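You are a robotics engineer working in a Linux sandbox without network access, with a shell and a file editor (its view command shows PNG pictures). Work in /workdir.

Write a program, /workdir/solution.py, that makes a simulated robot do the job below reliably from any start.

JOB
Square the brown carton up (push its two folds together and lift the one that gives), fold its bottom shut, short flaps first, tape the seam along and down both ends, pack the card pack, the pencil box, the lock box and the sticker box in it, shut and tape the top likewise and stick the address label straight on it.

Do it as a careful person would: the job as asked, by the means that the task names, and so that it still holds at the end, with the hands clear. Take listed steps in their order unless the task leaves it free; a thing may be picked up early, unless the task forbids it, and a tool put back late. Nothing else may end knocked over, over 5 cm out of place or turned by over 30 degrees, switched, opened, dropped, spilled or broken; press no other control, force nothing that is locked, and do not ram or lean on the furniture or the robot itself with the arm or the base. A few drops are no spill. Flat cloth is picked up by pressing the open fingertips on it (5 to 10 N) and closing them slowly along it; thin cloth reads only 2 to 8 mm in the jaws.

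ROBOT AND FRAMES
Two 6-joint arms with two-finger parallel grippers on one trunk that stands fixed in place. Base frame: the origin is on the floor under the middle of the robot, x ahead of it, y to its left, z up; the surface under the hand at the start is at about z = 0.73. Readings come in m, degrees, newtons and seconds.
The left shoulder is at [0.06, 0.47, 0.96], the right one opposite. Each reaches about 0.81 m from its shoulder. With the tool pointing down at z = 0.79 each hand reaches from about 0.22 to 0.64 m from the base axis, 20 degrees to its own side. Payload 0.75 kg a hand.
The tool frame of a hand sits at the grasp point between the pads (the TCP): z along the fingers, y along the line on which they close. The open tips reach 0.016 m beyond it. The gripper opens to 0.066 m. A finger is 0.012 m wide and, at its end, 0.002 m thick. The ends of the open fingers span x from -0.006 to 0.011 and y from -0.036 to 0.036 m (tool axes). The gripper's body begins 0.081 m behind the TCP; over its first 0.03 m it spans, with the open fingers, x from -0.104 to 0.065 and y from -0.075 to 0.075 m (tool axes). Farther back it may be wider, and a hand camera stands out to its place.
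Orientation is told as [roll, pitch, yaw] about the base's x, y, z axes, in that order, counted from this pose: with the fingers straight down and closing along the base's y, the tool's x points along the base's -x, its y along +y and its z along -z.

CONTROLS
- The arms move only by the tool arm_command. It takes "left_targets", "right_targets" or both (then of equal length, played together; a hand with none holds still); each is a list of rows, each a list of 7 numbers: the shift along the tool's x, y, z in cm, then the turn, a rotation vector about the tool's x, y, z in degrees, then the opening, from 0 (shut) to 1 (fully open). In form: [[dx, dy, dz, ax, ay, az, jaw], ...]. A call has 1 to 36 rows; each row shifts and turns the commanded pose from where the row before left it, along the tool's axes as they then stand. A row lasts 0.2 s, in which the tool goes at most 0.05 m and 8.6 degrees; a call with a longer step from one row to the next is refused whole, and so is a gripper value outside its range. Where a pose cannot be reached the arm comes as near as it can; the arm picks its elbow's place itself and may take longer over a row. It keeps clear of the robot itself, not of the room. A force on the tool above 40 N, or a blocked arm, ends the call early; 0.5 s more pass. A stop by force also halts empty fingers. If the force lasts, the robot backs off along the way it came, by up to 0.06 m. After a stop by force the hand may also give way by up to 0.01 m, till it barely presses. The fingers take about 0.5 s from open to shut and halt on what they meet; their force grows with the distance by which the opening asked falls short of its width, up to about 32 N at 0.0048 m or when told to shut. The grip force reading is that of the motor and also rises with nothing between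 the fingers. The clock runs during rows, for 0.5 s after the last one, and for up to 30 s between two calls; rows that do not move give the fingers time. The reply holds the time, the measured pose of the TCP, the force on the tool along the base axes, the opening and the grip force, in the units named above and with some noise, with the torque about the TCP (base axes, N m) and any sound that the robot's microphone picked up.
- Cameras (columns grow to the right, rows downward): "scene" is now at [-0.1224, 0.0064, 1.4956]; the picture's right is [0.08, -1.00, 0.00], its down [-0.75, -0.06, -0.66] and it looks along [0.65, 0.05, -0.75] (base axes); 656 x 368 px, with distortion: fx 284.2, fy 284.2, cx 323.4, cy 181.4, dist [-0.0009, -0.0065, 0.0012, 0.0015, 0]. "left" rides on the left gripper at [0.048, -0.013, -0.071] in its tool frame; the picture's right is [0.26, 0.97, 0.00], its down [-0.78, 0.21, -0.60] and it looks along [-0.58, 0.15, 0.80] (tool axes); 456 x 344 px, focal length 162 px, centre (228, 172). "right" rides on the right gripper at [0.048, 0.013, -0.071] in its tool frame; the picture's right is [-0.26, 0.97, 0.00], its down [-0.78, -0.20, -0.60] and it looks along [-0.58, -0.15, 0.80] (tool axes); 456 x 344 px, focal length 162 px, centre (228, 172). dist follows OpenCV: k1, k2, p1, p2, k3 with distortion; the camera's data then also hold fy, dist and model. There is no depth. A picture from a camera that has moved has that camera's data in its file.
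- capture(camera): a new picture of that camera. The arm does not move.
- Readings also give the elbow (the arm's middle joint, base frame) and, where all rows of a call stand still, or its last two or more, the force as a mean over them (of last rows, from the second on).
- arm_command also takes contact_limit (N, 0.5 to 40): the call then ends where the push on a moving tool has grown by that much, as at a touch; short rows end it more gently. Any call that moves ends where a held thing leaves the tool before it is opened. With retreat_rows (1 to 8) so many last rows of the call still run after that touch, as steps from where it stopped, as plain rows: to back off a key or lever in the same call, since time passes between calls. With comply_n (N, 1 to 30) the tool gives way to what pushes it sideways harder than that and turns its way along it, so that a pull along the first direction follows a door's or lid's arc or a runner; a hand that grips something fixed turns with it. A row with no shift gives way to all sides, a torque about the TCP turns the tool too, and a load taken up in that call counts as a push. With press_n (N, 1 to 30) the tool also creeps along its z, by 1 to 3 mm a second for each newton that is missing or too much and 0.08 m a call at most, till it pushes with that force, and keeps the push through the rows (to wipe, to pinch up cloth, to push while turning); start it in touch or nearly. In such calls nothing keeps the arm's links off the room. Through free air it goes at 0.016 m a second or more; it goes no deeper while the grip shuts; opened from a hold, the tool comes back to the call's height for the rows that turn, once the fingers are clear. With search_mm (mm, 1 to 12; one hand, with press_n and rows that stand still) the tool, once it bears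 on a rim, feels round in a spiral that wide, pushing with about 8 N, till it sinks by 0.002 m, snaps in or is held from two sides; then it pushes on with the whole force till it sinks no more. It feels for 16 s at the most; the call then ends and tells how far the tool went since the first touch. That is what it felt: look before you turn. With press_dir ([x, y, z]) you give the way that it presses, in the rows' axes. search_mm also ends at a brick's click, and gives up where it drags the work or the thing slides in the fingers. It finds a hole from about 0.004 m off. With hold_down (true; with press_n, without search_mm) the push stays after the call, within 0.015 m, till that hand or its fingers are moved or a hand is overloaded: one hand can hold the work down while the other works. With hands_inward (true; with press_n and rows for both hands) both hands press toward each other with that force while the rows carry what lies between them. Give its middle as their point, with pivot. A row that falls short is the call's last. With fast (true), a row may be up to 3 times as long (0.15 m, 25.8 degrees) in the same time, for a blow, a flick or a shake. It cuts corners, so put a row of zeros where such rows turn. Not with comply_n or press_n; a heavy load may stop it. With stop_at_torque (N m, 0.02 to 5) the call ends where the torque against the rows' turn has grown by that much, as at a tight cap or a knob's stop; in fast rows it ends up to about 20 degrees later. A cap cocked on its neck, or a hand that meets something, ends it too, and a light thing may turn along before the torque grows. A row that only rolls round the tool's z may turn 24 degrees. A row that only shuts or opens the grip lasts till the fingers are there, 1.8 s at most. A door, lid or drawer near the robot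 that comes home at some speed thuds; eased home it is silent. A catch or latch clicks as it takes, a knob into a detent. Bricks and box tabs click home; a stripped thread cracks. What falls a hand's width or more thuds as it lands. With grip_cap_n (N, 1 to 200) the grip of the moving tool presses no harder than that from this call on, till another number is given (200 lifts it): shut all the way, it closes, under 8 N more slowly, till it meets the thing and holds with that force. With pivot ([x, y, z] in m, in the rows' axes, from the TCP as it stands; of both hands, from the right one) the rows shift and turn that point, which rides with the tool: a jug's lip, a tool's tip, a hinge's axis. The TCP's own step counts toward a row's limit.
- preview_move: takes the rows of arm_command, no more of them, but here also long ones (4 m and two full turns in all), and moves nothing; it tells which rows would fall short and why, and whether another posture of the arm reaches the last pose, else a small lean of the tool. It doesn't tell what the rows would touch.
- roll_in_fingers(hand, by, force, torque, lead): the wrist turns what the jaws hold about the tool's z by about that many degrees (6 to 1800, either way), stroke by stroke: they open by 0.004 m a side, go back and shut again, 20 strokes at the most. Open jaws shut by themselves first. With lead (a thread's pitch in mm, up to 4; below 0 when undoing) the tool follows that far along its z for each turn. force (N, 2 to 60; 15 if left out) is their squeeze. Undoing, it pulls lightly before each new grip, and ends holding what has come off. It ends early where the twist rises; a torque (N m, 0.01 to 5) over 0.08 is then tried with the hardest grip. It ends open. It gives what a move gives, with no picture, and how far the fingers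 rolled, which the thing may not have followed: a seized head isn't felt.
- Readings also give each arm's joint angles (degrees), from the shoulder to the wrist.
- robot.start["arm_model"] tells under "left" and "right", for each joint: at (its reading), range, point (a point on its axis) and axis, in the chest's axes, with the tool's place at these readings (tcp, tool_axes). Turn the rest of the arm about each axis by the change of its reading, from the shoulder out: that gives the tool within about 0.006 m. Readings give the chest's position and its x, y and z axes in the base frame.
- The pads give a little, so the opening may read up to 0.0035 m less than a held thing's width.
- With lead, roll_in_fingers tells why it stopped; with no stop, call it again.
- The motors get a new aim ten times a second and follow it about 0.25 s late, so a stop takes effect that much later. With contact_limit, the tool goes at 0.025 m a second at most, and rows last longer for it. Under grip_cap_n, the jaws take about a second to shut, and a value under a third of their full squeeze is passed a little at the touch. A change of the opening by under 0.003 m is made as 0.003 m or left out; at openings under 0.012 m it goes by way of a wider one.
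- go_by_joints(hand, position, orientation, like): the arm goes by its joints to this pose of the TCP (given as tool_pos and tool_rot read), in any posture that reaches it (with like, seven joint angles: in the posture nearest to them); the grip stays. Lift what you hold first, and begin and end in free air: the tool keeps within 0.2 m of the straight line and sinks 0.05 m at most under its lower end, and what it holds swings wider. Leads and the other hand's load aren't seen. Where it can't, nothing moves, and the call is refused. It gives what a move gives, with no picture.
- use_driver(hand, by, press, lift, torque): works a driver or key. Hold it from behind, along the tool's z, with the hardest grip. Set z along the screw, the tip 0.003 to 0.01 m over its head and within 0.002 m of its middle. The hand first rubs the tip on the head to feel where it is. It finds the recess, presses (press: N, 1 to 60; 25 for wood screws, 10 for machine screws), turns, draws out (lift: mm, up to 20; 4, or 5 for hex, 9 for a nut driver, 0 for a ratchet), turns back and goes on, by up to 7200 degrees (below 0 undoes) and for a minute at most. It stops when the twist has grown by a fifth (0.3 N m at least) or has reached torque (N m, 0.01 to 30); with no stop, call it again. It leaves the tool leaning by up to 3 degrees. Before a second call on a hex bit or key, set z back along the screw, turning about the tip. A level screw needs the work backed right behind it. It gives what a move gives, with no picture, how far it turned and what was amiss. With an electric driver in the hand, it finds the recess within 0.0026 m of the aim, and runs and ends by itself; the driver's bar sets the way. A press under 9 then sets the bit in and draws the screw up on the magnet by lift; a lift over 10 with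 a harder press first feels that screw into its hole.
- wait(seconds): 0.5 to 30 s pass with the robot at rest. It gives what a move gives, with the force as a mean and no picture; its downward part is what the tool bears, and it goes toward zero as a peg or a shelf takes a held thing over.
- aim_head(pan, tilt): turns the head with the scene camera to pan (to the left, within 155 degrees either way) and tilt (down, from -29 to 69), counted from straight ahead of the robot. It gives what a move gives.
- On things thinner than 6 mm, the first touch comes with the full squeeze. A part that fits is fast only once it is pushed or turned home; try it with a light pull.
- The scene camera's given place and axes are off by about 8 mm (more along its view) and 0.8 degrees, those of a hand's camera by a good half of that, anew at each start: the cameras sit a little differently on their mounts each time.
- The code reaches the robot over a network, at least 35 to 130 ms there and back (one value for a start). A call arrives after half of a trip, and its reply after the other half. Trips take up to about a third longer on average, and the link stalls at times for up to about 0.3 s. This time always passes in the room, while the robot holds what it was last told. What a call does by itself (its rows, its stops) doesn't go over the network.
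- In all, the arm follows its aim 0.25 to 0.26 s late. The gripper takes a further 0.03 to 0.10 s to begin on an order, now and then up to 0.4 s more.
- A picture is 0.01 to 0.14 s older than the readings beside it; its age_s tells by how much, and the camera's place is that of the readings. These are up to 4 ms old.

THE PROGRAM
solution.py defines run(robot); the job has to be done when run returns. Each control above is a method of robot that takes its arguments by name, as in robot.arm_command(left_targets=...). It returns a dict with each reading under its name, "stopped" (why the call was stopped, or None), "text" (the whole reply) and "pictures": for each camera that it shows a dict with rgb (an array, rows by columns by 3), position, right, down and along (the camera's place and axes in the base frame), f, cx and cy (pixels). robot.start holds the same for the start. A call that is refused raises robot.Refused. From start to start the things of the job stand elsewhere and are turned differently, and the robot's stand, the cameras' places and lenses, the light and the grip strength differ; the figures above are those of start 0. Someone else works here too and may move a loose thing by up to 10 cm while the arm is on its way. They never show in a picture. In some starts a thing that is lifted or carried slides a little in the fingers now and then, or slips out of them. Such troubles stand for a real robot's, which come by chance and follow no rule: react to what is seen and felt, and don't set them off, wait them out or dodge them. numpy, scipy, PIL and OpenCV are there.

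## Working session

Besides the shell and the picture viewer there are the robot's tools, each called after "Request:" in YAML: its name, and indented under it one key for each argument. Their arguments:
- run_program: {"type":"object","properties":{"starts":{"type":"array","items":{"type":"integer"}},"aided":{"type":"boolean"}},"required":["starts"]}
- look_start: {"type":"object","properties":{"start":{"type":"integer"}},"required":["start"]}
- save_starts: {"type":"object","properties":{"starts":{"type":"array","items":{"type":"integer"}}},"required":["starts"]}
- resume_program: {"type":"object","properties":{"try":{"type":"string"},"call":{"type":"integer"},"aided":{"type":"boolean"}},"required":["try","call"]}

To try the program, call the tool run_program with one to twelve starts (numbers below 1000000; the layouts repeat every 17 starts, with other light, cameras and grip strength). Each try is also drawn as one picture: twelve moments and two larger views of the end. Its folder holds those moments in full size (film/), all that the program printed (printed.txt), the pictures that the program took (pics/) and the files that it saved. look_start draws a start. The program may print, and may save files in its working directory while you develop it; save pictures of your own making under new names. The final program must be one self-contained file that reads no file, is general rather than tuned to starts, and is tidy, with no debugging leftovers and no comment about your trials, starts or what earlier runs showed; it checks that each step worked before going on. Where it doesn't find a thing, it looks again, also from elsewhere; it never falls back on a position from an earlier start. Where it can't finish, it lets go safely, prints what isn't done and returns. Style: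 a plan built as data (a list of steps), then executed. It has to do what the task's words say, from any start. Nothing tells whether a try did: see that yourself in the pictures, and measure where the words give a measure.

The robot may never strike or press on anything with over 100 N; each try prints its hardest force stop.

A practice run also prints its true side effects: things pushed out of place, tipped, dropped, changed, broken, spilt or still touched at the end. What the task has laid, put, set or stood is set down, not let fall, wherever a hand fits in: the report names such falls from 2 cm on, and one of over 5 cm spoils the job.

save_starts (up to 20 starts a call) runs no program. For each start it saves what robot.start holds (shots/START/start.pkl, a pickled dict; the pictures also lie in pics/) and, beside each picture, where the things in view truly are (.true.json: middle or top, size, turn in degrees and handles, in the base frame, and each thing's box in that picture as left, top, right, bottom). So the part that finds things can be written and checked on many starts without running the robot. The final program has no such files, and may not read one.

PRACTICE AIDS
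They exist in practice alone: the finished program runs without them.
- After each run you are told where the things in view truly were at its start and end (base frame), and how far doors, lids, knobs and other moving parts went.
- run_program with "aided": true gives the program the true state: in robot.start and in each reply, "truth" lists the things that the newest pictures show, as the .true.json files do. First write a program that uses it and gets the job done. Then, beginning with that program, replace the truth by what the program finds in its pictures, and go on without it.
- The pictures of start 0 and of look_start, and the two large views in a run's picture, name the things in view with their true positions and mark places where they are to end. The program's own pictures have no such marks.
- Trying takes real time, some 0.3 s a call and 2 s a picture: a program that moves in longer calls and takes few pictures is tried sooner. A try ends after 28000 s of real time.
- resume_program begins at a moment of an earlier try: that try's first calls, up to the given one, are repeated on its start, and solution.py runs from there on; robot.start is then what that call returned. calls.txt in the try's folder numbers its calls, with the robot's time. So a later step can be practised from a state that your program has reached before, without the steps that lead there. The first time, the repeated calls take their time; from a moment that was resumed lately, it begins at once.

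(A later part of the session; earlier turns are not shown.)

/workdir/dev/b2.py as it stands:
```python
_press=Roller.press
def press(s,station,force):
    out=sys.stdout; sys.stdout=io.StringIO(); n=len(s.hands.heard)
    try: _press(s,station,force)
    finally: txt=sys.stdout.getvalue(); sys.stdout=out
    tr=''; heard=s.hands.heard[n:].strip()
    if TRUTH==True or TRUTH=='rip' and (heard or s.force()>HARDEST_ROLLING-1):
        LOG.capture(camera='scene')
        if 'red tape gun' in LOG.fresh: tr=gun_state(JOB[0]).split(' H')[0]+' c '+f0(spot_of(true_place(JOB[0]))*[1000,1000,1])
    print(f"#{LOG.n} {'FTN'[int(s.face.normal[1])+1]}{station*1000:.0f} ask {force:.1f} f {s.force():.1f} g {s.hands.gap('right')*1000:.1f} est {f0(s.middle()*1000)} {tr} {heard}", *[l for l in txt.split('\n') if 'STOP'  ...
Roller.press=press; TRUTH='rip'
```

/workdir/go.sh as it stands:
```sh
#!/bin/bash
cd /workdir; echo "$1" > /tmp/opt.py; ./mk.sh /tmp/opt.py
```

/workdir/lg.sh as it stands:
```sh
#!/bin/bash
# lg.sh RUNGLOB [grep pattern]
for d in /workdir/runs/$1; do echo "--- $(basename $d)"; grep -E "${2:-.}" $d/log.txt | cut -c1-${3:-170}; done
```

View /workdir/runs/134_start91/film.png

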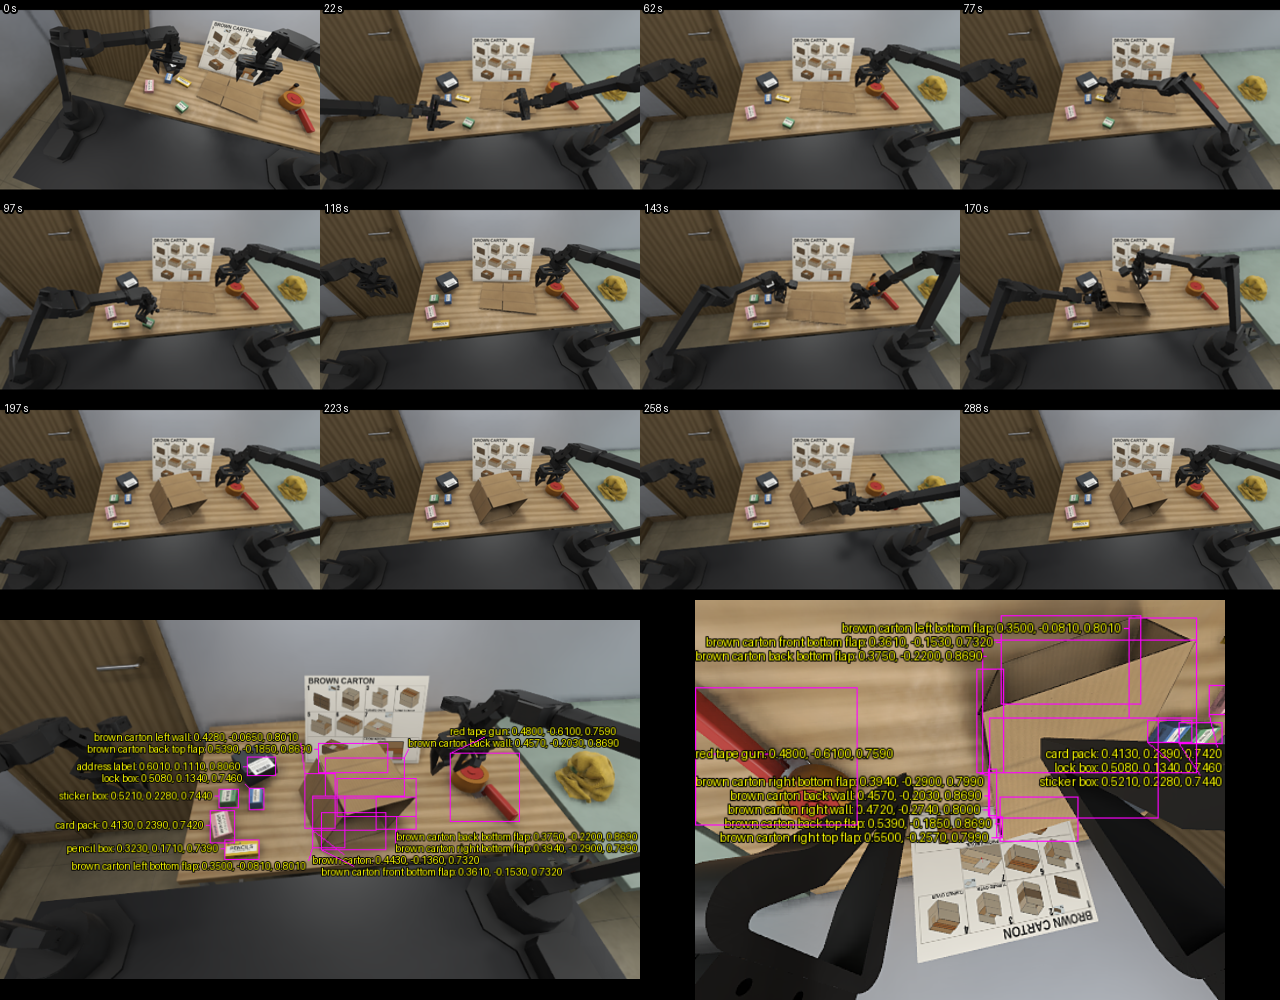

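```bash
cd /workdir && grep -l "stand it bottom up'" runs/*/log.txt | tail -20; grep -h "SHORT" runs/1[12]*/log.txt | cut -c1-200 | sort | uniq -c | sort -rn | head -20; for r in runs/129_*; do echo $r $(grep -m1 chosen $r/log.txt); done
```

```text
runs/104_start7/log.txt
      3    SHORT left hand ou row 4 (row 4: joint 4 at its end (1 is at the shoulder); short by 0.011 m and 4.0 degrees)
      1    SHORT left hand ou row 24 (row 24: the arm would meet the robot's body; short by 0.01 m and 2.0 degrees)
runs/129_start55 chosen {'opening': [0.43, -0.1, 10.0], 'working': [0.37, -0.115, 55.0], 'packing': [0.35, -0.04, -31.0], 'popping': [0.321, -0.11, -0.22]}
runs/129_start69 chosen {'opening': [0.45, -0.14, 0.0], 'working': [0.38, -0.1, 60.0], 'packing': [0.36, -0.03, -31.0], 'popping': [0.452, -0.124, 12.523]}
runs/129_start72 chosen {'opening': [0.43, -0.1, 10.0], 'working': [0.37, -0.115, 55.0], 'packing': [0.35, -0.04, -31.0], 'popping': [0.336, -0.112, -0.172]}
runs/129_start76 chosen {'opening': [0.45, -0.14, 0.0], 'working': [0.4, -0.1, 50.0], 'packing': [0.42, 0.01, -24.0], 'popping': [0.43, -0.114, -0.572]}
runs/129_start77 chosen {'opening': [0.43, -0.12, 10.0], 'working': [0.37, -0.1, 55.0], 'packing': [0.37, -0.03, -31.0], 'popping': [0.397, -0.122, -21.047]}
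runs/129_start78 chosen {'opening': [0.45, -0.12, 10.0], 'working': [0.37, -0.1, 50.0], 'packing': [0.37, -0.03, -31.0], 'popping': [0.333, -0.046, 20.491]}
runs/129_start79 chosen {'opening': [0.45, -0.12, 0.0], 'working': [0.37, -0.085, 45.0], 'packing': [0.34, -0.04, -31.0], 'popping': [0.328, 0.01, 2.168]}
runs/129_start80 chosen {'opening': [0.43, -0.1, 10.0], 'working': [0.37, -0.07, 55.0], 'packing': [0.36, -0.03, -31.0], 'popping': [0.293, -0.1, -1.325]}
runs/129_start81 chosen {'opening': [0.41, -0.14, 0.0], 'working': [0.38, -0.085, 50.0], 'packing': [0.36, -0.03, -31.0], 'popping': [0.327, -0.105, 12.631]}
runs/129_start82 chosen {'opening': [0.45, -0.14, 0.0], 'working': [0.4, -0.1, 50.0], 'packing': [0.37, -0.03, -31.0], 'popping': [0.413, -0.093, -1.031]}
runs/129_start83 chosen {'opening': [0.39, -0.1, 10.0], 'working': [0.37, -0.115, 55.0], 'packing': [0.34, -0.03, -31.0], 'popping': [0.382, -0.149, -8.158]}
runs/129_start84 chosen {'opening': [0.45, -0.12, 10.0], 'working': [0.37, -0.115, 45.0], 'packing': [0.4, -0.01, -31.0], 'popping': [0.425, -0.106, -12.271]}
```

```bash
cd /workdir && cp solution.py dev/final_134.py && ./go.sh "$(cat dev/b2.py)
TRUTH=False" && cat src/62_sketches.py src/60_holds.py src/20_arm.py
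```

```text
# ---------------------------------------------------------------- the room that the steps take up

Sketch = namedtuple("Sketch", "poses points feet")
FLAP_HANDS = ("left", "left", "right", "right")
FOLD_LEANS = {"left": 13, "right": 31}
OPENING = np.array([[35, 0, 20, 20, 12], [80, 0, 45, 10, 8], [105, 12, 55, 0, 8], [135, 25, 70, 0, 8], [110, 8, 60, 0, 6], [85, 0, 50, 0, 2]])
LYING_SKEW = -20.0
TOGGLE_OUT = ((0.032, -0.005, 0.005, 25, 5), (0.012, -0.015, 0.04, 15, 10), (-0.005, -0.03, 0.075, 12, 15), (-0.01, -0.04, 0.12, 12, 15))
STANDING, SPREAD = T([0.012, 0.009, 0], Rz(-45)), -27.0
FLIP_HEIGHT, FLIP_PITCH = 0.022, 26.0
STACKS = {"card pack": (0.0505, None), "pencil box": (-0.0505, None), "lock box": (-0.041, "pencil box"), "sticker box": (0.041, "card pack")}
GUN_POINTS = np.vstack([box_points(raised(place, -TABLE - GUN_HEIGHT), size) for place, size in boxes_of("gun", [0, 0, 0])])


def sketch(poses, points, feet):
    """What a step takes up round the origin of its spot: (hand, pose, jaw), further points, and points that need the table under them."""
    return Sketch([pose[:2] for pose in poses], np.vstack([hand_points(*pose[1:]) for pose in poses] + points), feet)


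def carton_points(turn, height, flaps=OPEN, skew=0.0, lying=False):
    return box_points(*carton_box(Carton([0, 0, turn], skew, flaps, height, lying))) - TABLE * Z


def diagonal(spot, height, flipped=False):
    """The line through two upright edges of the carton round which it is turned over."""
    return raised(on_table(spot), height) @ T(turn=Rz(90 + (DIAGONAL if flipped else -DIAGONAL)))


def popping_sketch():
    poses = [(hand, fold_touch(T(), hand, y, z, FOLD_LEANS[hand]), 0.7) for hand, y in zip(SIDE, (0.123, -0.275)) for z in (0.002, 0.05)]
    poses.append(("left", shifted(fold_touch(T(), "left", 0.08, 0.012, FOLD_LEANS["left"]), -0.02 * X), 0.7))
    return sketch(poses, [box_points(FLAT_MIDDLE, FLAT_SIZE)], rectangle(FLAT_MIDDLE, (0.07, 0.36)))


def opening_sketch():
    poses = [(hand, pose, 0.7) for angle, roll, *leans, force in OPENING[1:] for hand, (pose, _) in opening(T(), angle, roll, leans, force).items()]
    pinch = raised(place_of(Carton([0, 0, 0], LYING_SKEW, OPEN, ON_FLAPS, True)), -TABLE) @ roof_pinch(LYING_SKEW)
    poses += [("right", shifted(pinch, by), 1) for by in ([0, 0, 0], [-0.028, 0, -0.025])]
    return sketch(poses, [carton_points(0, ON_FLAPS, skew=LYING_SKEW, lying=True)], rectangle(T(), (0.13, 0.21)))


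def working_sketch():
    poses, points = [], [carton_points(turn, ON_FLAPS) for turn in (-45, -30, -15, 0)]
    for height, rest in ((ON_FLAPS, 0), (ON_BOTTOM, SPREAD)):
        place = T(height * Z)
        poses += [(hand, flap_pinch(place, flap, angle)[0], 0.5) for flap, hand in enumerate(FLAP_HANDS) for angle in ((rest, 92), (0, 112))[flap % 2]]
        poses += [("left", flap_pinch(place, 0, angle, firm=1)[0], 0.5) for angle in (rest, 45)]
        poses += [("right", toggle(place, 0.045, 0, -0.02), 1), ("left", holding(place, -0.018, 0.04), 0), ("left", holding(place, 0.045, 0.06), 0)]
        guns = [gun_at(place, *at) for at in ((-0.135, 0.07, 82), (-0.12, 0.005, 82), (0, 0.06, 55), (0.121, 0.045, 30), (0.121, 0.01, 30))]
        poses += [("right", gun @ GUN_HANGING, 0.33) for gun in guns]
        points += [app(gun, GUN_POINTS) for gun in guns] + [carton_points(0, height, (rest, 0, rest, 0))]
    line = raised(diagonal([0, 0, 0], ON_FLAPS - FLIP_HEIGHT), -TABLE)
    poses += [(hand, corner_grip(line, hand, 0, FLIP_PITCH, off), 1) for hand in SIDE for off in (0, 0.04)]
    stood = raised(STANDING, ON_FLAPS)
    poses += [("right", stood @ roof_pinch(LYING_SKEW, 0), 1), ("left", flap_pinch(stood, 1, 0, LYING_SKEW)[0], 1)]
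    return sketch(poses, points, rectangle(T(), (0.07, 0.14)))


def packing_sketch():
    place, line = T(ON_BOTTOM * Z), raised(diagonal([0, 0, 0], ON_BOTTOM + FLIP_HEIGHT, True), -TABLE)
    poses = [(hand, corner_grip(line, hand, 180, -FLIP_PITCH, off), 1) for hand in SIDE for off in (0, 0.04)]
    poses += [("left", stack_place(place, y, 0.06) @ item_grip(0, 10, 0.014), 1) for y in (0.05, -0.05)]
    poses += [(hand, spreading(place, hand, angle), 0) for hand in SIDE for angle in (0, -70)]
    poses += [(FLAP_HANDS[flap], flap_pinch(place, flap, 0)[0], 1) for flap in (1, 3)]
    return sketch(poses, [carton_points(turn, ON_BOTTOM) for turn in (0, 30)], rectangle(T(), (0.07, 0.12)))


SKETCHES = {"popping": popping_sketch(), "opening": opening_sketch(), "working": working_sketch(), "packing": packing_sketch()}


# ---------------------------------------------------------------- where the hands go on the carton

END = {"left": 1.0, "right": -1.0}
DIAGONAL, AJAR = 36.0, 0.12
TIP_CORNER = (-0.006, 0, 0.016)
ROLLER, ROLLER_RADIUS = np.array([0.136, -0.051, 0]), 0.0135
GUN_HANGING = T([-0.05, -0.018, -0.002], Ry(-41) @ DOWN @ Rz(180))


def fold_touch(flat, hand, y, z, lean):
    """Both fingertips against one fold of the flat carton. With their heels on the table, the lean sets how high they meet it."""
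    heel = 0.015 * np.sin(np.radians(lean)) + (hand == "left") * np.interp(lean, (17, 27), (0, 0.005))
    return flat @ tip([0, y, max(z, heel)], Rz(-90 * END[hand]) @ Ry(-lean) @ DOWN, TIP_CORNER)


def opening(flat, angle, roll, leans, force):
    """Both hands pushing on the folds while the carton opens to this angle, rolled over its right lower crease."""
    crease = np.array([-HALF_LONG, BOARD])
    left = crease + (2 * HALF_LONG + BOARD) * Rz(roll)[:2, 0] - [0, 0.002 - roll * 0.0003]
    right = crease + (2 * HALF_WIDE + BOARD) * Rz(180 - angle + roll)[:2, 0] - [0, 0.006 - roll * 0.0003]
    push = flat[:3, :3] @ [0, *unit(left - right) * force]
    pushes = -push * [1, 1, 0] - (0.15 * force + np.interp(angle, (16, 35), (2.5, 0))) * Z, push
    return {hand: (fold_touch(flat, hand, *point, lean), push) for hand, point, lean, push in zip(SIDE, (left, right), leans, pushes)}


def roof_pinch(skew, pitch=30):
    """The right hand on the upper bottom flap of the lying carton, in the carton's place; the flap bends with the pitch."""
    hinge = (HALF_WIDE + BOARD / 2) * Rz(skew)[:, 0] + [0, -0.005, LONG_HINGE]
    return T(hinge, Ry(pitch)) @ T((FLAP - 0.012) * Z, Ry(90) @ Rz(25) @ pointing(X, -Z))


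def flap_pinch(place, flap, angle, skew=0.0, slack=0.0, firm=0.0):
    """The outer fingertip on a flap, whose end clears the inner finger by the slack; in a firm pinch the fingers lie along it.

    Gives the pose, the way that the finger pushes, and the jaws' opening.
    """
    along, reach, tilt, leans = {0: (-0.086, 0.05, -12 - 21 * firm, (25, 6, 22, 40, 40)),
                                 2: (-0.012 - 0.06 * firm, 0.056 - 0.031 * firm, 0, (25, 6, 20, 28, 28))}.get(flap, (0, 0.054, 0, (30, 6, 24, 43, 48)))
    lean = np.interp(angle, (-40, 0, 45, 90, 115), leans) * (1 - firm) - angle * firm
    across = np.radians(min(abs(angle + lean), 90))
    gap = BOARD * np.cos(across) + (FLAP - reach) * np.sin(across) + slack
    hinge = place @ T(turn=Rz(90 * flap - 90)) @ T([along, (HALF_WIDE, HALF_LONG)[flap % 2], (LONG_HINGE, SHORT_HINGE)[flap % 2]], Rz(skew))
    pose = hinge @ tip(Rx(angle) @ [0, BOARD, reach], Rx(-lean) @ Ry(tilt) @ DOWN, (0, gap / 2, 0.016))
    return pose @ T(turn=Rz(180 * (flap > 0))), -hinge[:3, :3] @ Rx(angle) @ Y, gap / WIDE_OPEN


def toggle(place, x, y, z, lean=33, away=0):
    """The right hand's open fingers over both short flaps, leaning over the right wall."""
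    return place @ tip([x, y, SHORT_HINGE + z], Rx(away) @ Ry(-lean) @ DOWN)


def straddling(place):
    """The right hand's open fingers, one on each long flap."""
    return place @ tip([0, -0.012, LID], Rz(-90) @ DOWN)


def holding(place, x, y, z=0.0, lean=72):
    """The left hand's lower finger on the shut flaps: either steep, on its tip, or flat, on its back. In between, its tip digs in."""
    return place @ tip([x, y, LID + z + 0.004 * (lean > 60)], Rz(-90) @ Rx(-lean) @ Ry(-12) @ DOWN, (0, AJAR * WIDE_OPEN / 2, 0.016))


def item_grip(turn, pitch, along=0.0, height=0.005):
    """The fingers on the long sides of a box, in the box's place."""
    return T(turn=Rz(turn)) @ tip([along, 0, height + 0.006 * abs(np.sin(np.radians(pitch)))], Ry(pitch) @ DOWN)


def stack_place(place, y, height):
    """The place of a box in the carton, so far along the seam; its x leads toward the middle."""
    return place @ T([0, y, 2 * BOARD - ON_BOTTOM + height], Rz(-90 * np.sign(y)))


def spreading(place, hand, angle):
    """Shut fingers inside a long flap, pushing it outward to this angle; the left hand has the right flap."""
    side = place @ T(turn=Rz(90 + 90 * END[hand]))
    return side @ tip([HALF_WIDE, 0, LONG_HINGE] + Ry(-angle) @ [-0.004, 0, 0.058], Rx(12 - 12 * END[hand]) @ Ry(12) @ DOWN)


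def gun_grip(roll):
    """The right hand on the gun's handle, so aslant that the handle's tail soon rests against the hand."""
    return T([-0.05, -0.017, -0.002], Rx(roll) @ Ry(-36) @ DOWN @ Rz(180))


def gun_at(place, y, z, raise_by, x=0.0):
    """The gun's place with its roller's middle there and its handle raised toward the near end."""
    turn = np.array([-Y, Z, -X]).T @ Rz(-raise_by)
    return place @ T(np.array([x, y, z]) - turn @ ROLLER, turn)


def corner_grip(line, hand, roll, pitch, off=0.0):
    """Open fingers round an upright edge of the carton; the line's x runs through two such edges."""
    end = END[hand]
    turn = pointing(-end * X, end * Y)
    turn = turn if turn[2, 0] > 0 else turn @ Rz(180)
    return line @ T(turn=Rx(-roll)) @ T([end * 0.102, 0, 0], Rz(DIAGONAL - 45)) @ tip([end * off, 0, 0], Ry(-end * pitch) @ turn)


# ---------------------------------------------------------------- the arms' build

SIDE = {"left": -1.0, "right": 1.0}
OTHER = {"left": "right", "right": "left"}
UPPER_ARM, FOREARM, HAND, ELBOW_BEND = 0.3059, 0.3, 0.1997, 11.31
JOINT_RANGE = np.array([[-175, 175], [-104, 70], [2, 158], [-175, 175], [6, 126], [-175, 175]], float)
JOINT_GIVE = np.array([0.6, 0.22, 0.3, 0.9, 0.35, 2.5])  # degrees per N m
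JOINT_FLEX = np.array([0.0, 0.1, 0.0, 0.6, 0.0, 0.0])  # the same, but hidden from the motors
JOINT_LAG = np.array([0.26, 0.5, 0.5, 0.15, 0.13, 0.37])  # friction keeps a joint this far behind
JOINT_SAG = np.array([0.0, 1.87, 2.08, 4.3, 3.2, 0.0])  # degrees per metre of lever of the hand's own weight
WIDE_OPEN = 0.066
HAND_BODY = np.array([[x, y, -depth] for x, half, depths in (
    (0.065, 0.03, (0.055, 0.09)), (0.04, 0.03, (0.055,)), (-0.104, 0.025, (0.089, 0.12)), (-0.082, 0.025, (0.089,)),
    (-0.06, 0.025, (0.089, 0.12)), (0.02, 0.075, (0.081, 0.111)), (-0.02, 0.075, (0.081, 0.111)), (0.03, 0.04, (0.081,)),
    (-0.03, 0.04, (0.081,)), (0.035, 0.035, (0.14, 0.17, 0.2)), (-0.035, 0.035, (0.14, 0.17, 0.2)))
    for y in (-half, 0, half) for depth in depths])


def shoulder(hand):
    return np.array([0.06, -0.47 * SIDE[hand], 0.96])


def chain(hand, joints):
    """The tool's pose, and a point and the axis of each joint."""
    side, top = SIDE[hand], shoulder(hand)
    waist = Rz(side * joints[0])
    elbow = top + UPPER_ARM * (waist @ Ry(joints[1] + ELBOW_BEND))[:, 2]
    fore = waist @ Ry(joints[1] + joints[2])
    wrist = elbow + FOREARM * fore[:, 2]
    bent = fore @ Rz(side * joints[3]) @ Ry(joints[4])
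    tool = bent @ Rz(side * joints[5])
    axes = np.array([side * Z, waist[:, 1], waist[:, 1], side * fore[:, 2], bent[:, 1], side * tool[:, 2]])
    return T(wrist + HAND * tool[:, 2], tool), np.array([top, top, elbow, wrist, wrist, wrist]), axes


def pose_at(hand, joints):
    return chain(hand, joints)[0]


def joints_for(hand, pose):
    """The joints that give this pose, or the nearest to it, and how many degrees they have to spare."""
    side = SIDE[hand]
    wrist = pose[:3, 3] - HAND * pose[:3, 2] - shoulder(hand)
    reach = np.linalg.norm(wrist)
    cosine = min(1.0, (reach ** 2 - UPPER_ARM ** 2 - FOREARM ** 2) / (2 * UPPER_ARM * FOREARM))
    elbow = np.arccos(max(cosine, -1))
    lean = np.arctan2(np.hypot(*wrist[:2]), wrist[2]) - np.arctan2(FOREARM * np.sin(elbow), UPPER_ARM + FOREARM * cosine)
    waist, lean, elbow = np.degrees([np.arctan2(wrist[1], wrist[0]), lean, elbow])
    rest = (Rz(waist) @ Ry(lean + elbow)).T @ pose[:3, :3]
    roll, bend, spin = np.degrees([np.arctan2(rest[1, 2], rest[0, 2]), np.arccos(np.clip(rest[2, 2], -1, 1)),
                                   np.arctan2(rest[2, 1], -rest[2, 0])])
    joints = np.array([side * waist, lean - ELBOW_BEND, elbow + ELBOW_BEND, side * roll, bend, side * spin])
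    spare = min((joints - JOINT_RANGE[:, 0]).min(), (JOINT_RANGE[:, 1] - joints).min(), (0.602 - reach) * 600)
    return joints, spare


def joint_torques(hand, joints, force, on_tool):
    """What a force on a point of the tool does to the joints."""
    pose, points, axes = chain(hand, joints)
    return np.cross(axes, app(pose, on_tool) - points) @ np.asarray(force, float)


def pressing(hand, pose, push, on_tool=(0, 0, 0.016)):
    """The aim that keeps the soft arm at this pose while it pushes with this force."""
    joints, spare = joints_for(hand, pose)
    if spare < -3:
        return pose
    return pose_at(hand, joints + (JOINT_GIVE + JOINT_FLEX) * joint_torques(hand, joints, push, on_tool))


def finger_points(jaw):
    half = jaw * WIDE_OPEN / 2
    return np.array([[x * (0.006 + 0.28 * back), side * (half + 0.003 + 0.27 * back), 0.016 - back]
                     for back in np.linspace(0, 0.072, 5) for x in (-1, 1) for side in (-1, 1)])


def hand_points(pose, jaw):
    return app(pose, np.vstack([HAND_BODY, finger_points(jaw)]))


def forearm_points(hand, joints):
    elbow, wrist = chain(hand, joints)[1][2:4]
    return elbow + (wrist - elbow) * np.linspace(0, 1, 9)[:, None]


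def off_the_robot(points):
    """How far points keep from the plate that the arms stand on."""
    return np.maximum(points[..., 0] - 0.185, points[..., 2] - 0.86).min()
```

Request:
run_program:
  starts: [85,86,88,90,91]
  aided: true

```text
start 85: the program ran to its end; ended at 857 s after 476 calls; force stops 0; side effects: none; picture: runs/135_start85/film.png
truly, at the start (base frame, m): brown carton middle [0.436, -0.027, 0.732], turned -134.0 degrees; card pack middle [0.397, 0.423, 0.742], turned -14.0 degrees; brown carton inside top [0.407, 0.0, 0.808], turned -134.0 degrees; pencil box middle [0.277, 0.277, 0.739], turned 106.0 degrees; lock box middle [0.389, 0.323, 0.746], turned -43.0 degrees; sticker box middle [0.323, 0.151, 0.744], turned -155.0 degrees; address label middle [0.429, 0.184, 0.806], turned -79.0 degrees; brown carton back bottom flap middle [0.272, -0.078, 0.741], turned to 0.0 degrees (shut 90.0, open 0.0); brown carton back wall middle [0.333, -0.135, 0.741], turned to 178.0 degrees (shut 90.0, open 0.0); brown carton front bottom flap middle [0.375, 0.031, 0.732], turned to 0.0 degrees (shut 90.0, open 0.0); brown carton left bottom flap middle [0.399, 0.05, 0.738], turned to 0.0 degrees (shut 90.0, open 0.0); brown carton left wall middle [0.457, -0.005, 0.738], turned to 2.0 degrees (shut 90.0, open 0.0); label feeder middle [0.481, 0.195, 0.767], turned -79.0 degrees; brown carton back top flap middle [0.394, -0.193, 0.741], turned to 0.0 degrees (shut 90.0, open 0.0); brown carton front top flap middle [0.497, -0.085, 0.732], turned to 0.0 degrees (shut 90.0, open 0.0); brown carton left top flap middle [0.515, -0.06, 0.738], turned to 0.0 degrees (shut 90.0, open 0.0)
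truly, at the end (base frame, m): brown carton middle [0.408, -0.01, 0.777], turned -34.0 degrees; address label middle [0.387, -0.047, 0.825], turned -124.0 degrees; red tape gun middle [0.432, -0.468, 0.759], turned 6.0 degrees; brown carton back top flap middle [0.349, -0.11, 0.823], turned to 90.3 degrees (shut 90.0, open 0.0); brown carton right top flap middle [0.424, -0.115, 0.819], turned to 90.0 degrees (shut 90.0, open 0.0); brown carton back wall middle [0.328, -0.141, 0.777], turned to 92.6 degrees (shut 90.0, open 0.0); label feeder middle [0.481, 0.194, 0.767], turned -78.0 degrees; brown carton right wall middle [0.457, -0.135, 0.777], turned to 87.4 degrees (shut 90.0, open 0.0); brown carton front top flap middle [0.387, -0.042, 0.823], turned to 90.3 degrees (shut 90.0, open 0.0); brown carton left top flap middle [0.312, -0.036, 0.819], turned to 90.0 degrees (shut 90.0, open 0.0); brown carton left wall middle [0.279, -0.016, 0.777], turned to 87.4 degrees (shut 90.0, open 0.0)
truly, parts that move: brown carton back bottom flap turns from 90 (shut) to 0 (open) degrees: 0 at the start, -12.2 to 90.3 on the way, 90 at the end; brown carton back wall turns from 90 (shut) to 0 (open) degrees: 178 at the start, 45 to 178 on the way, 92.6 at the end; brown carton front bottom flap turns from 90 (shut) to 0 (open) degrees: 0 at the start, -12.1 to 90.3 on the way, 90 at the end; brown carton left bottom flap turns from 90 (shut) to 0 (open) degrees: 0 at the start, -2.2 to 110.9 on the way, 89.7 at the end; brown carton left wall turns from 90 (shut) to 0 (open) degrees: 2 at the start, 2 to 135 on the way, 87.4 at the end; brown carton back top flap turns from 90 (shut) to 0 (open) degrees: 0 at the start, -58.3 to 90.3 on the way, 90.3 at the end; brown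 carton front top flap turns from 90 (shut) to 0 (open) degrees: 0 at the start, -63.6 to 90.4 on the way, 90.3 at the end; brown carton left top flap turns from 90 (shut) to 0 (open) degrees: 0 at the start, -2.6 to 110.5 on the way, 90 at the end

start 86: the program ran to its end; ended at 1112 s after 732 calls; force stops 2, the hardest at 40 N; side effects: none; picture: runs/135_start86/film.png
truly, at the start (base frame, m): brown carton middle [0.489, -0.182, 0.732], turned -76.0 degrees; card pack middle [0.416, 0.091, 0.742], turned 20.0 degrees; brown carton inside top [0.45, -0.192, 0.808], turned -76.0 degrees; pencil box middle [0.362, 0.19, 0.739], turned -179.0 degrees; lock box middle [0.307, 0.102, 0.746], turned -22.0 degrees; sticker box middle [0.537, 0.092, 0.744], turned 92.0 degrees; address label middle [0.607, 0.06, 0.806], turned -75.0 degrees; brown carton back bottom flap middle [0.442, -0.348, 0.741], turned to 0.0 degrees (shut 90.0, open 0.0); brown carton front bottom flap middle [0.407, -0.202, 0.732], turned to 0.0 degrees (shut 90.0, open 0.0); brown carton left bottom flap middle [0.404, -0.172, 0.738], turned to 0.0 degrees (shut 90.0, open 0.0); brown carton back wall middle [0.524, -0.328, 0.741], turned to 178.0 degrees (shut 90.0, open 0.0); brown carton left wall middle [0.482, -0.153, 0.738], turned to 2.0 degrees (shut 90.0, open 0.0); brown carton back top flap middle [0.605, -0.309, 0.741], turned to 0.0 degrees (shut 90.0, open 0.0); brown carton front top flap middle [0.57, -0.163, 0.732], turned to 0.0 degrees (shut 90.0, open 0.0); brown carton left top flap middle [0.559, -0.134, 0.738], turned to 0.0 degrees (shut 90.0, open 0.0); red tape gun middle [0.472, -0.613, 0.759], turned -8.0 degrees
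truly, at the end (base frame, m): brown carton middle [0.409, -0.023, 0.777], turned -28.0 degrees; address label middle [0.39, -0.058, 0.825], turned -118.0 degrees; brown carton back top flap middle [0.36, -0.128, 0.823], turned to 89.9 degrees (shut 90.0, open 0.0); brown carton back wall middle [0.342, -0.162, 0.777], turned to 92.5 degrees (shut 90.0, open 0.0); brown carton right top flap middle [0.435, -0.126, 0.819], turned to 90.0 degrees (shut 90.0, open 0.0); brown carton right wall middle [0.47, -0.143, 0.777], turned to 87.4 degrees (shut 90.0, open 0.0); brown carton left top flap middle [0.315, -0.059, 0.819], turned to 90.0 degrees (shut 90.0, open 0.0); brown carton front top flap middle [0.391, -0.057, 0.823], turned to 90.3 degrees (shut 90.0, open 0.0); red tape gun middle [0.48, -0.61, 0.759], turned -6.0 degrees; brown carton left wall middle [0.281, -0.042, 0.777], turned to 87.4 degrees (shut 90.0, open 0.0)
truly, parts that move: brown carton back bottom flap turns from 90 (shut) to 0 (open) degrees: 0 at the start, -12.1 to 90.3 on the way, 90 at the end; brown carton front bottom flap turns from 90 (shut) to 0 (open) degrees: 0 at the start, -13.5 to 90.3 on the way, 90 at the end; brown carton left bottom flap turns from 90 (shut) to 0 (open) degrees: 0 at the start, -2.6 to 111.3 on the way, 89.7 at the end; brown carton back wall turns from 90 (shut) to 0 (open) degrees: 178 at the start, 45 to 178 on the way, 92.5 at the end; brown carton left wall turns from 90 (shut) to 0 (open) degrees: 2 at the start, 2 to 135 on the way, 87.4 at the end; brown carton back top flap turns from 90 (shut) to 0 (open) degrees: 0 at the start, -56.5 to 90.2 on the way, 89.9 at the end; brown carton front top flap turns from 90 (shut) to 0 (open) degrees: 0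 at the start, -54 to 90.3 on the way, 90.3 at the end; brown carton left top flap turns from 90 (shut) to 0 (open) degrees: 0 at the start, -1.9 to 109.5 on the way, 90 at the end

start 88: the program ran to its end; ended at 280 s after 143 calls; force stops 0; side effects: none; picture: runs/135_start88/film.png
truly, at the start (base frame, m): brown carton middle [0.359, -0.141, 0.732], turned -107.0 degrees; card pack middle [0.226, 0.067, 0.742], turned 90.0 degrees; brown carton inside top [0.321, -0.129, 0.808], turned -107.0 degrees; pencil box middle [0.23, 0.187, 0.739], turned -130.0 degrees; lock box middle [0.367, 0.175, 0.746], turned -114.0 degrees; sticker box middle [0.324, 0.07, 0.744], turned -90.0 degrees; address label middle [0.509, 0.091, 0.806], turned -72.0 degrees; brown carton left wall middle [0.368, -0.112, 0.738], turned to 2.0 degrees (shut 90.0, open 0.0); brown carton left bottom flap middle [0.292, -0.088, 0.738], turned to 0.0 degrees (shut 90.0, open 0.0); brown carton front bottom flap middle [0.279, -0.116, 0.732], turned to 0.0 degrees (shut 90.0, open 0.0); brown carton left top flap middle [0.445, -0.136, 0.738], turned to 0.0 degrees (shut 90.0, open 0.0); brown carton back wall middle [0.314, -0.284, 0.741], turned to 178.0 degrees (shut 90.0, open 0.0); brown carton back bottom flap middle [0.234, -0.259, 0.741], turned to 0.0 degrees (shut 90.0, open 0.0); brown carton front top flap middle [0.439, -0.166, 0.732], turned to 0.0 degrees (shut 90.0, open 0.0); brown carton back top flap middle [0.394, -0.309, 0.741], turned to 0.0 degrees (shut 90.0, open 0.0); label feeder middle [0.56, 0.107, 0.767], turned -72.0 degrees
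truly, at the end (base frame, m): brown carton middle [0.41, -0.162, 0.732], turned -78.0 degrees; card pack middle [0.565, 0.244, 0.742], turned -1.0 degrees; pencil box middle [0.23, 0.187, 0.739], turned -130.0 degrees; lock box middle [0.367, 0.175, 0.746], turned -114.0 degrees; sticker box middle [0.459, 0.228, 0.744], turned -90.0 degrees; address label middle [0.509, 0.091, 0.806], turned -72.0 degrees; brown carton back bottom flap middle [0.342, -0.246, 0.869], turned to 0.0 degrees (shut 90.0, open 0.0); brown carton back wall middle [0.424, -0.229, 0.869], turned to 117.5 degrees (shut 90.0, open 0.0); brown carton right bottom flap middle [0.36, -0.316, 0.799], turned to -0.3 degrees (shut 90.0, open 0.0); brown carton right wall middle [0.438, -0.3, 0.799], turned to 62.5 degrees (shut 90.0, open 0.0); brown carton back top flap middle [0.506, -0.212, 0.869], turned to 0.0 degrees (shut 90.0, open 0.0); brown carton right top flap middle [0.517, -0.284, 0.799], turned to 0.0 degrees (shut 90.0, open 0.0); brown carton left bottom flap middle [0.316, -0.107, 0.801], turned to -0.9 degrees (shut 90.0, open 0.0); brown carton front bottom flap middle [0.327, -0.179, 0.732], turned to 1.0 degrees (shut 90.0, open 0.0); brown carton left wall middle [0.395, -0.091, 0.801], turned to 62.5 degrees (shut 90.0, open 0.0); red tape gun middle [0.448, -0.599, 0.759], turned -7.0 degrees
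truly, parts that move: brown carton left wall turns from 90 (shut) to 0 (open) degrees: 2 at the start, 2 to 135 on the way, 62.5 at the end; brown carton left bottom flap turns from 90 (shut) to 0 (open) degrees: 0 at the start, -1 to 0 on the way, -0.9 at the end; brown carton front bottom flap turns from 90 (shut) to 0 (open) degrees: 0 at the start, 0 to 1.3 on the way, 1 at the end; brown carton left top flap turns from 90 (shut) to 0 (open) degrees: 0 at the start, 0 to 0 on the way, 0 at the end; brown carton back wall turns from 90 (shut) to 0 (open) degrees: 178 at the start, 45 to 178 on the way, 117.5 at the end; brown carton back bottom flap turns from 90 (shut) to 0 (open) degrees: 0 at the start, 0 to 0 on the way, 0 at the end; brown carton front top flap turns from 90 (shut) to 0 (open) degrees: 0 at the start, 0 to 2 on the way, 0.9 at the end; brown carton back top flap turns from 90 (shut) to 0 (open) degrees: 0 at the start, 0 to 0 on the way, 0 at the end

start 90: the program ran to its end; ended at 921 s after 525 calls; force stops 0; side effects: none; picture: runs/135_start90/film.png
truly, at the start (base frame, m): card pack middle [0.358, 0.052, 0.742], turned -109.0 degrees; brown carton inside top [0.397, -0.175, 0.808], turned -90.0 degrees; pencil box middle [0.478, 0.019, 0.739], turned 134.0 degrees; lock box middle [0.33, 0.179, 0.746], turned 126.0 degrees; sticker box middle [0.502, 0.18, 0.744], turned 69.0 degrees; address label middle [0.58, 0.06, 0.806], turned -90.0 degrees; brown carton left wall middle [0.437, -0.145, 0.738], turned to 2.0 degrees (shut 90.0, open 0.0); brown carton left bottom flap middle [0.357, -0.145, 0.738], turned to 0.0 degrees (shut 90.0, open 0.0); brown carton front bottom flap middle [0.353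, -0.175, 0.732], turned to 0.0 degrees (shut 90.0, open 0.0); brown carton back wall middle [0.437, -0.325, 0.741], turned to 178.0 degrees (shut 90.0, open 0.0); brown carton back bottom flap middle [0.353, -0.325, 0.741], turned to 0.0 degrees (shut 90.0, open 0.0); brown carton left top flap middle [0.517, -0.145, 0.738], turned to 0.0 degrees (shut 90.0, open 0.0); brown carton front top flap middle [0.521, -0.175, 0.732], turned to 0.0 degrees (shut 90.0, open 0.0); brown carton back top flap middle [0.521, -0.325, 0.741], turned to 0.0 degrees (shut 90.0, open 0.0); red tape gun middle [0.456, -0.576, 0.759], turned 10.0 degrees; label feeder middle [0.633, 0.06, 0.767], turned -90.0 degrees
truly, at the end (base frame, m): brown carton middle [0.41, -0.042, 0.777], turned -36.0 degrees; address label middle [0.388, -0.072, 0.826], turned -127.0 degrees; brown carton back top flap middle [0.348, -0.139, 0.823], turned to 90.2 degrees (shut 90.0, open 0.0); brown carton right top flap middle [0.423, -0.147, 0.819], turned to 90.0 degrees (shut 90.0, open 0.0); brown carton back wall middle [0.326, -0.17, 0.777], turned to 92.6 degrees (shut 90.0, open 0.0); brown carton right wall middle [0.455, -0.168, 0.777], turned to 87.4 degrees (shut 90.0, open 0.0); red tape gun middle [0.455, -0.558, 0.759], turned 7.0 degrees; brown carton front top flap middle [0.388, -0.073, 0.823], turned to 90.3 degrees (shut 90.0, open 0.0); brown carton left top flap middle [0.313, -0.064, 0.819], turned to 90.0 degrees (shut 90.0, open 0.0); brown carton left wall middle [0.281, -0.044, 0.777], turned to 87.4 degrees (shut 90.0, open 0.0)
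truly, parts that move: brown carton left wall turns from 90 (shut) to 0 (open) degrees: 2 at the start, 2 to 135 on the way, 87.4 at the end; brown carton left bottom flap turns from 90 (shut) to 0 (open) degrees: 0 at the start, -3.6 to 111.8 on the way, 89.7 at the end; brown carton front bottom flap turns from 90 (shut) to 0 (open) degrees: 0 at the start, -13.1 to 90.3 on the way, 90 at the end; brown carton back wall turns from 90 (shut) to 0 (open) degrees: 178 at the start, 45 to 178 on the way, 92.6 at the end; brown carton back bottom flap turns from 90 (shut) to 0 (open) degrees: 0 at the start, -14.2 to 90.3 on the way, 90 at the end; brown carton left top flap turns from 90 (shut) to 0 (open) degrees: 0 at the start, -2.9 to 111.6 on the way, 90 at the end; brown carton front top flap turns from 90 (shut) to 0 (open) degrees: 0 at the start, -62.3 to 90.4 on the way, 90.3 at the end; brown carton back top flap turns from 90 (shut) to 0 (open) degrees: 0 at the start, -56.9 to 90.3 on the way, 90.2 at the end

start 91: the program ran to its end; ended at 471 s after 254 calls; force stops 0; side effects: none; picture: runs/135_start91/film.png
truly, at the start (base frame, m): card pack middle [0.413, 0.239, 0.742], turned 15.0 degrees; brown carton inside top [0.474, -0.18, 0.808], turned -103.0 degrees; pencil box middle [0.509, 0.035, 0.739], turned -113.0 degrees; lock box middle [0.508, 0.134, 0.746], turned 0.0 degrees; sticker box middle [0.314, 0.01, 0.744], turned -122.0 degrees; address label middle [0.601, 0.111, 0.806], turned -60.0 degrees; brown carton back bottom flap middle [0.397, -0.316, 0.741], turned to 0.0 degrees (shut 90.0, open 0.0); brown carton front bottom flap middle [0.431, -0.17, 0.732], turned to 0.0 degrees (shut 90.0, open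 0.0); brown carton left bottom flap middle [0.442, -0.142, 0.738], turned to 0.0 degrees (shut 90.0, open 0.0); brown carton back wall middle [0.478, -0.335, 0.741], turned to 178.0 degrees (shut 90.0, open 0.0); brown carton left wall middle [0.52, -0.16, 0.738], turned to 2.0 degrees (shut 90.0, open 0.0); brown carton back top flap middle [0.56, -0.355, 0.741], turned to 0.0 degrees (shut 90.0, open 0.0); brown carton left top flap middle [0.597, -0.179, 0.738], turned to 0.0 degrees (shut 90.0, open 0.0); brown carton front top flap middle [0.594, -0.209, 0.732], turned to 0.0 degrees (shut 90.0, open 0.0); label feeder middle [0.647, 0.138, 0.767], turned -60.0 degrees; carton leaflet middle [0.744, -0.262, 0.863], turned -97.0 degrees
truly, at the end (base frame, m): brown carton middle [0.34, -0.18, 0.851], turned -29.0 degrees; card pack middle [0.413, 0.239, 0.742], turned 15.0 degrees; brown carton inside top [0.377, -0.112, 0.891], turned -29.0 degrees; pencil box middle [0.318, 0.17, 0.739], turned -90.0 degrees; lock box middle [0.508, 0.134, 0.746], turned 0.0 degrees; sticker box middle [0.526, 0.228, 0.744], turned -180.0 degrees; address label middle [0.601, 0.111, 0.806], turned -60.0 degrees; brown carton front bottom flap middle [0.354, -0.153, 0.92], turned to 52.3 degrees (shut 90.0, open 0.0); brown carton right bottom flap middle [0.441, -0.146, 0.894], turned to 88.8 degrees (shut 90.0, open 0.0); brown carton front top flap middle [0.34, -0.179, 0.768], turned to 1.6 degrees (shut 90.0, open 0.0); brown carton left bottom flap middle [0.318, -0.082, 0.894], turned to 88.7 degrees (shut 90.0, open 0.0); brown carton back bottom flap middle [0.405, -0.075, 0.92], turned to 53.0 degrees (shut 90.0, open 0.0); brown carton right top flap middle [0.473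, -0.165, 0.772], turned to 0.3 degrees (shut 90.0, open 0.0); brown carton left wall middle [0.286, -0.063, 0.851], turned to 87.4 degrees (shut 90.0, open 0.0); brown carton back wall middle [0.419, -0.048, 0.851], turned to 92.6 degrees (shut 90.0, open 0.0); brown carton left top flap middle [0.286, -0.063, 0.772], turned to -0.1 degrees (shut 90.0, open 0.0)
truly, parts that move: brown carton back bottom flap turns from 90 (shut) to 0 (open) degrees: 0 at the start, -12.6 to 90.3 on the way, 53 at the end; brown carton front bottom flap turns from 90 (shut) to 0 (open) degrees: 0 at the start, -12.5 to 90.3 on the way, 52.3 at the end; brown carton left bottom flap turns from 90 (shut) to 0 (open) degrees: 0 at the start, -2.9 to 112.1 on the way, 88.7 at the end; brown carton back wall turns from 90 (shut) to 0 (open) degrees: 178 at the start, 45 to 178 on the way, 92.6 at the end; brown carton left wall turns from 90 (shut) to 0 (open) degrees: 2 at the start, 2 to 135 on the way, 87.4 at the end; brown carton back top flap turns from 90 (shut) to 0 (open) degrees: 0 at the start, -2.4 to 2.3 on the way, 0.6 at the end; brown carton left top flap turns from 90 (shut) to 0 (open) degrees: 0 at the start, -0.1 to 0 on the way, -0.1 at the end; brown carton front top flap turns from 90 (shut) to 0 (open) degrees: 0 at the start, 0 to 9.4 on the way, 1.6 at the end
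```

```bash
cd /workdir; ./lg.sh '135_*' 'Trouble|Not done|job is done|Traceback|STOP|SHORT|chosen' 170; cat sh.sh
```

```text
--- 135_start85
   chosen {'opening': [0.45, -0.16, 0.0], 'working': [0.37, -0.085, 55.0], 'packing': [0.35, -0.04, -31.0], 'popping': [0.329, -0.044, 0.0]}
The job is done.
--- 135_start86
   chosen {'opening': [0.45, -0.14, 0.0], 'working': [0.38, -0.1, 60.0], 'packing': [0.36, -0.03, -31.0], 'popping': [0.439, -0.128, 12.118]}
   STOP stopped in row 2 (left hand): the force on the tool passed its limit at 40 N (the readings are from after the 
Trouble in the step 'make room': the sticker box would not be gripped
Trouble in the step 'make room': the sticker box would not be gripped
Trouble in the step 'make room': the sticker box would not be gripped
   STOP stopped in row 1 (left hand): the force on the tool passed its limit at 40 N (the readings are from after the 
Trouble in the step 'make room': the sticker box would not be gripped
The job is done.
--- 135_start88
   chosen {'opening': [0.43, -0.12, 10.0], 'working': [0.37, -0.115, 45.0], 'packing': [0.37, -0.03, -31.0], 'popping': [0.378, -0.126, -17.464]}
Trouble in the step 'stand it bottom up': the right arm cannot reach [ 0.301 -0.263  0.899] that way
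Trouble in the step 'stand it bottom up': the right arm cannot reach [ 0.301 -0.263  0.9  ] that way
Trouble in the step 'stand it bottom up': the right arm cannot reach [ 0.3   -0.263  0.9  ] that way
Trouble in the step 'stand it bottom up': the right arm cannot reach [ 0.301 -0.263  0.9  ] that way
Trouble in the step 'stand it bottom up': the right arm cannot reach [ 0.3   -0.263  0.9  ] that way
Not done: stand it bottom up; fold the bottom's short flaps; fold the bottom's long flaps; take the tape gun; tape the bottom; put the gun back; check the bottom's strip;
--- 135_start90
   chosen {'opening': [0.45, -0.14, 0.0], 'working': [0.38, -0.115, 55.0], 'packing': [0.37, -0.03, -31.0], 'popping': [0.375, -0.164, -0.63]}
The job is done.
--- 135_start91
   chosen {'opening': [0.45, -0.12, 10.0], 'working': [0.37, -0.1, 55.0], 'packing': [0.37, -0.03, -31.0], 'popping': [0.437, -0.096, -13.591]}
Trouble in the step 'tape the bottom': what the right hand carried has slipped out of its fingers
Trouble in the step 'tape the bottom': the gun is nowhere to be seen
Trouble in the step 'tape the bottom': the gun is nowhere to be seen
Trouble in the step 'tape the bottom': the gun is nowhere to be seen
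Trouble in the step 'tape the bottom': the gun is nowhere to be seen
Not done: tape the bottom; put the gun back; check the bottom's strip; keep the room free; turn the carton over; spread its long flaps; pack the card pack; pack the penci
#!/bin/bash
# sh.sh RUNGLOB FROM [TO] : compact log between two steps
for d in /workdir/runs/$1; do echo "--- $(basename $d)"; sed -n "/^== .*$2/,/^== .*${3:-NEVER}/p" $d/log.txt | sed -E 's/^(#[0-9]+) [0-9]+s [a-z_]+:/\1 /' | tr '\n' '~' | sed 's/~   TRUE//g' | tr '~' '\n' | cut -c1-${4:-175}; done
```

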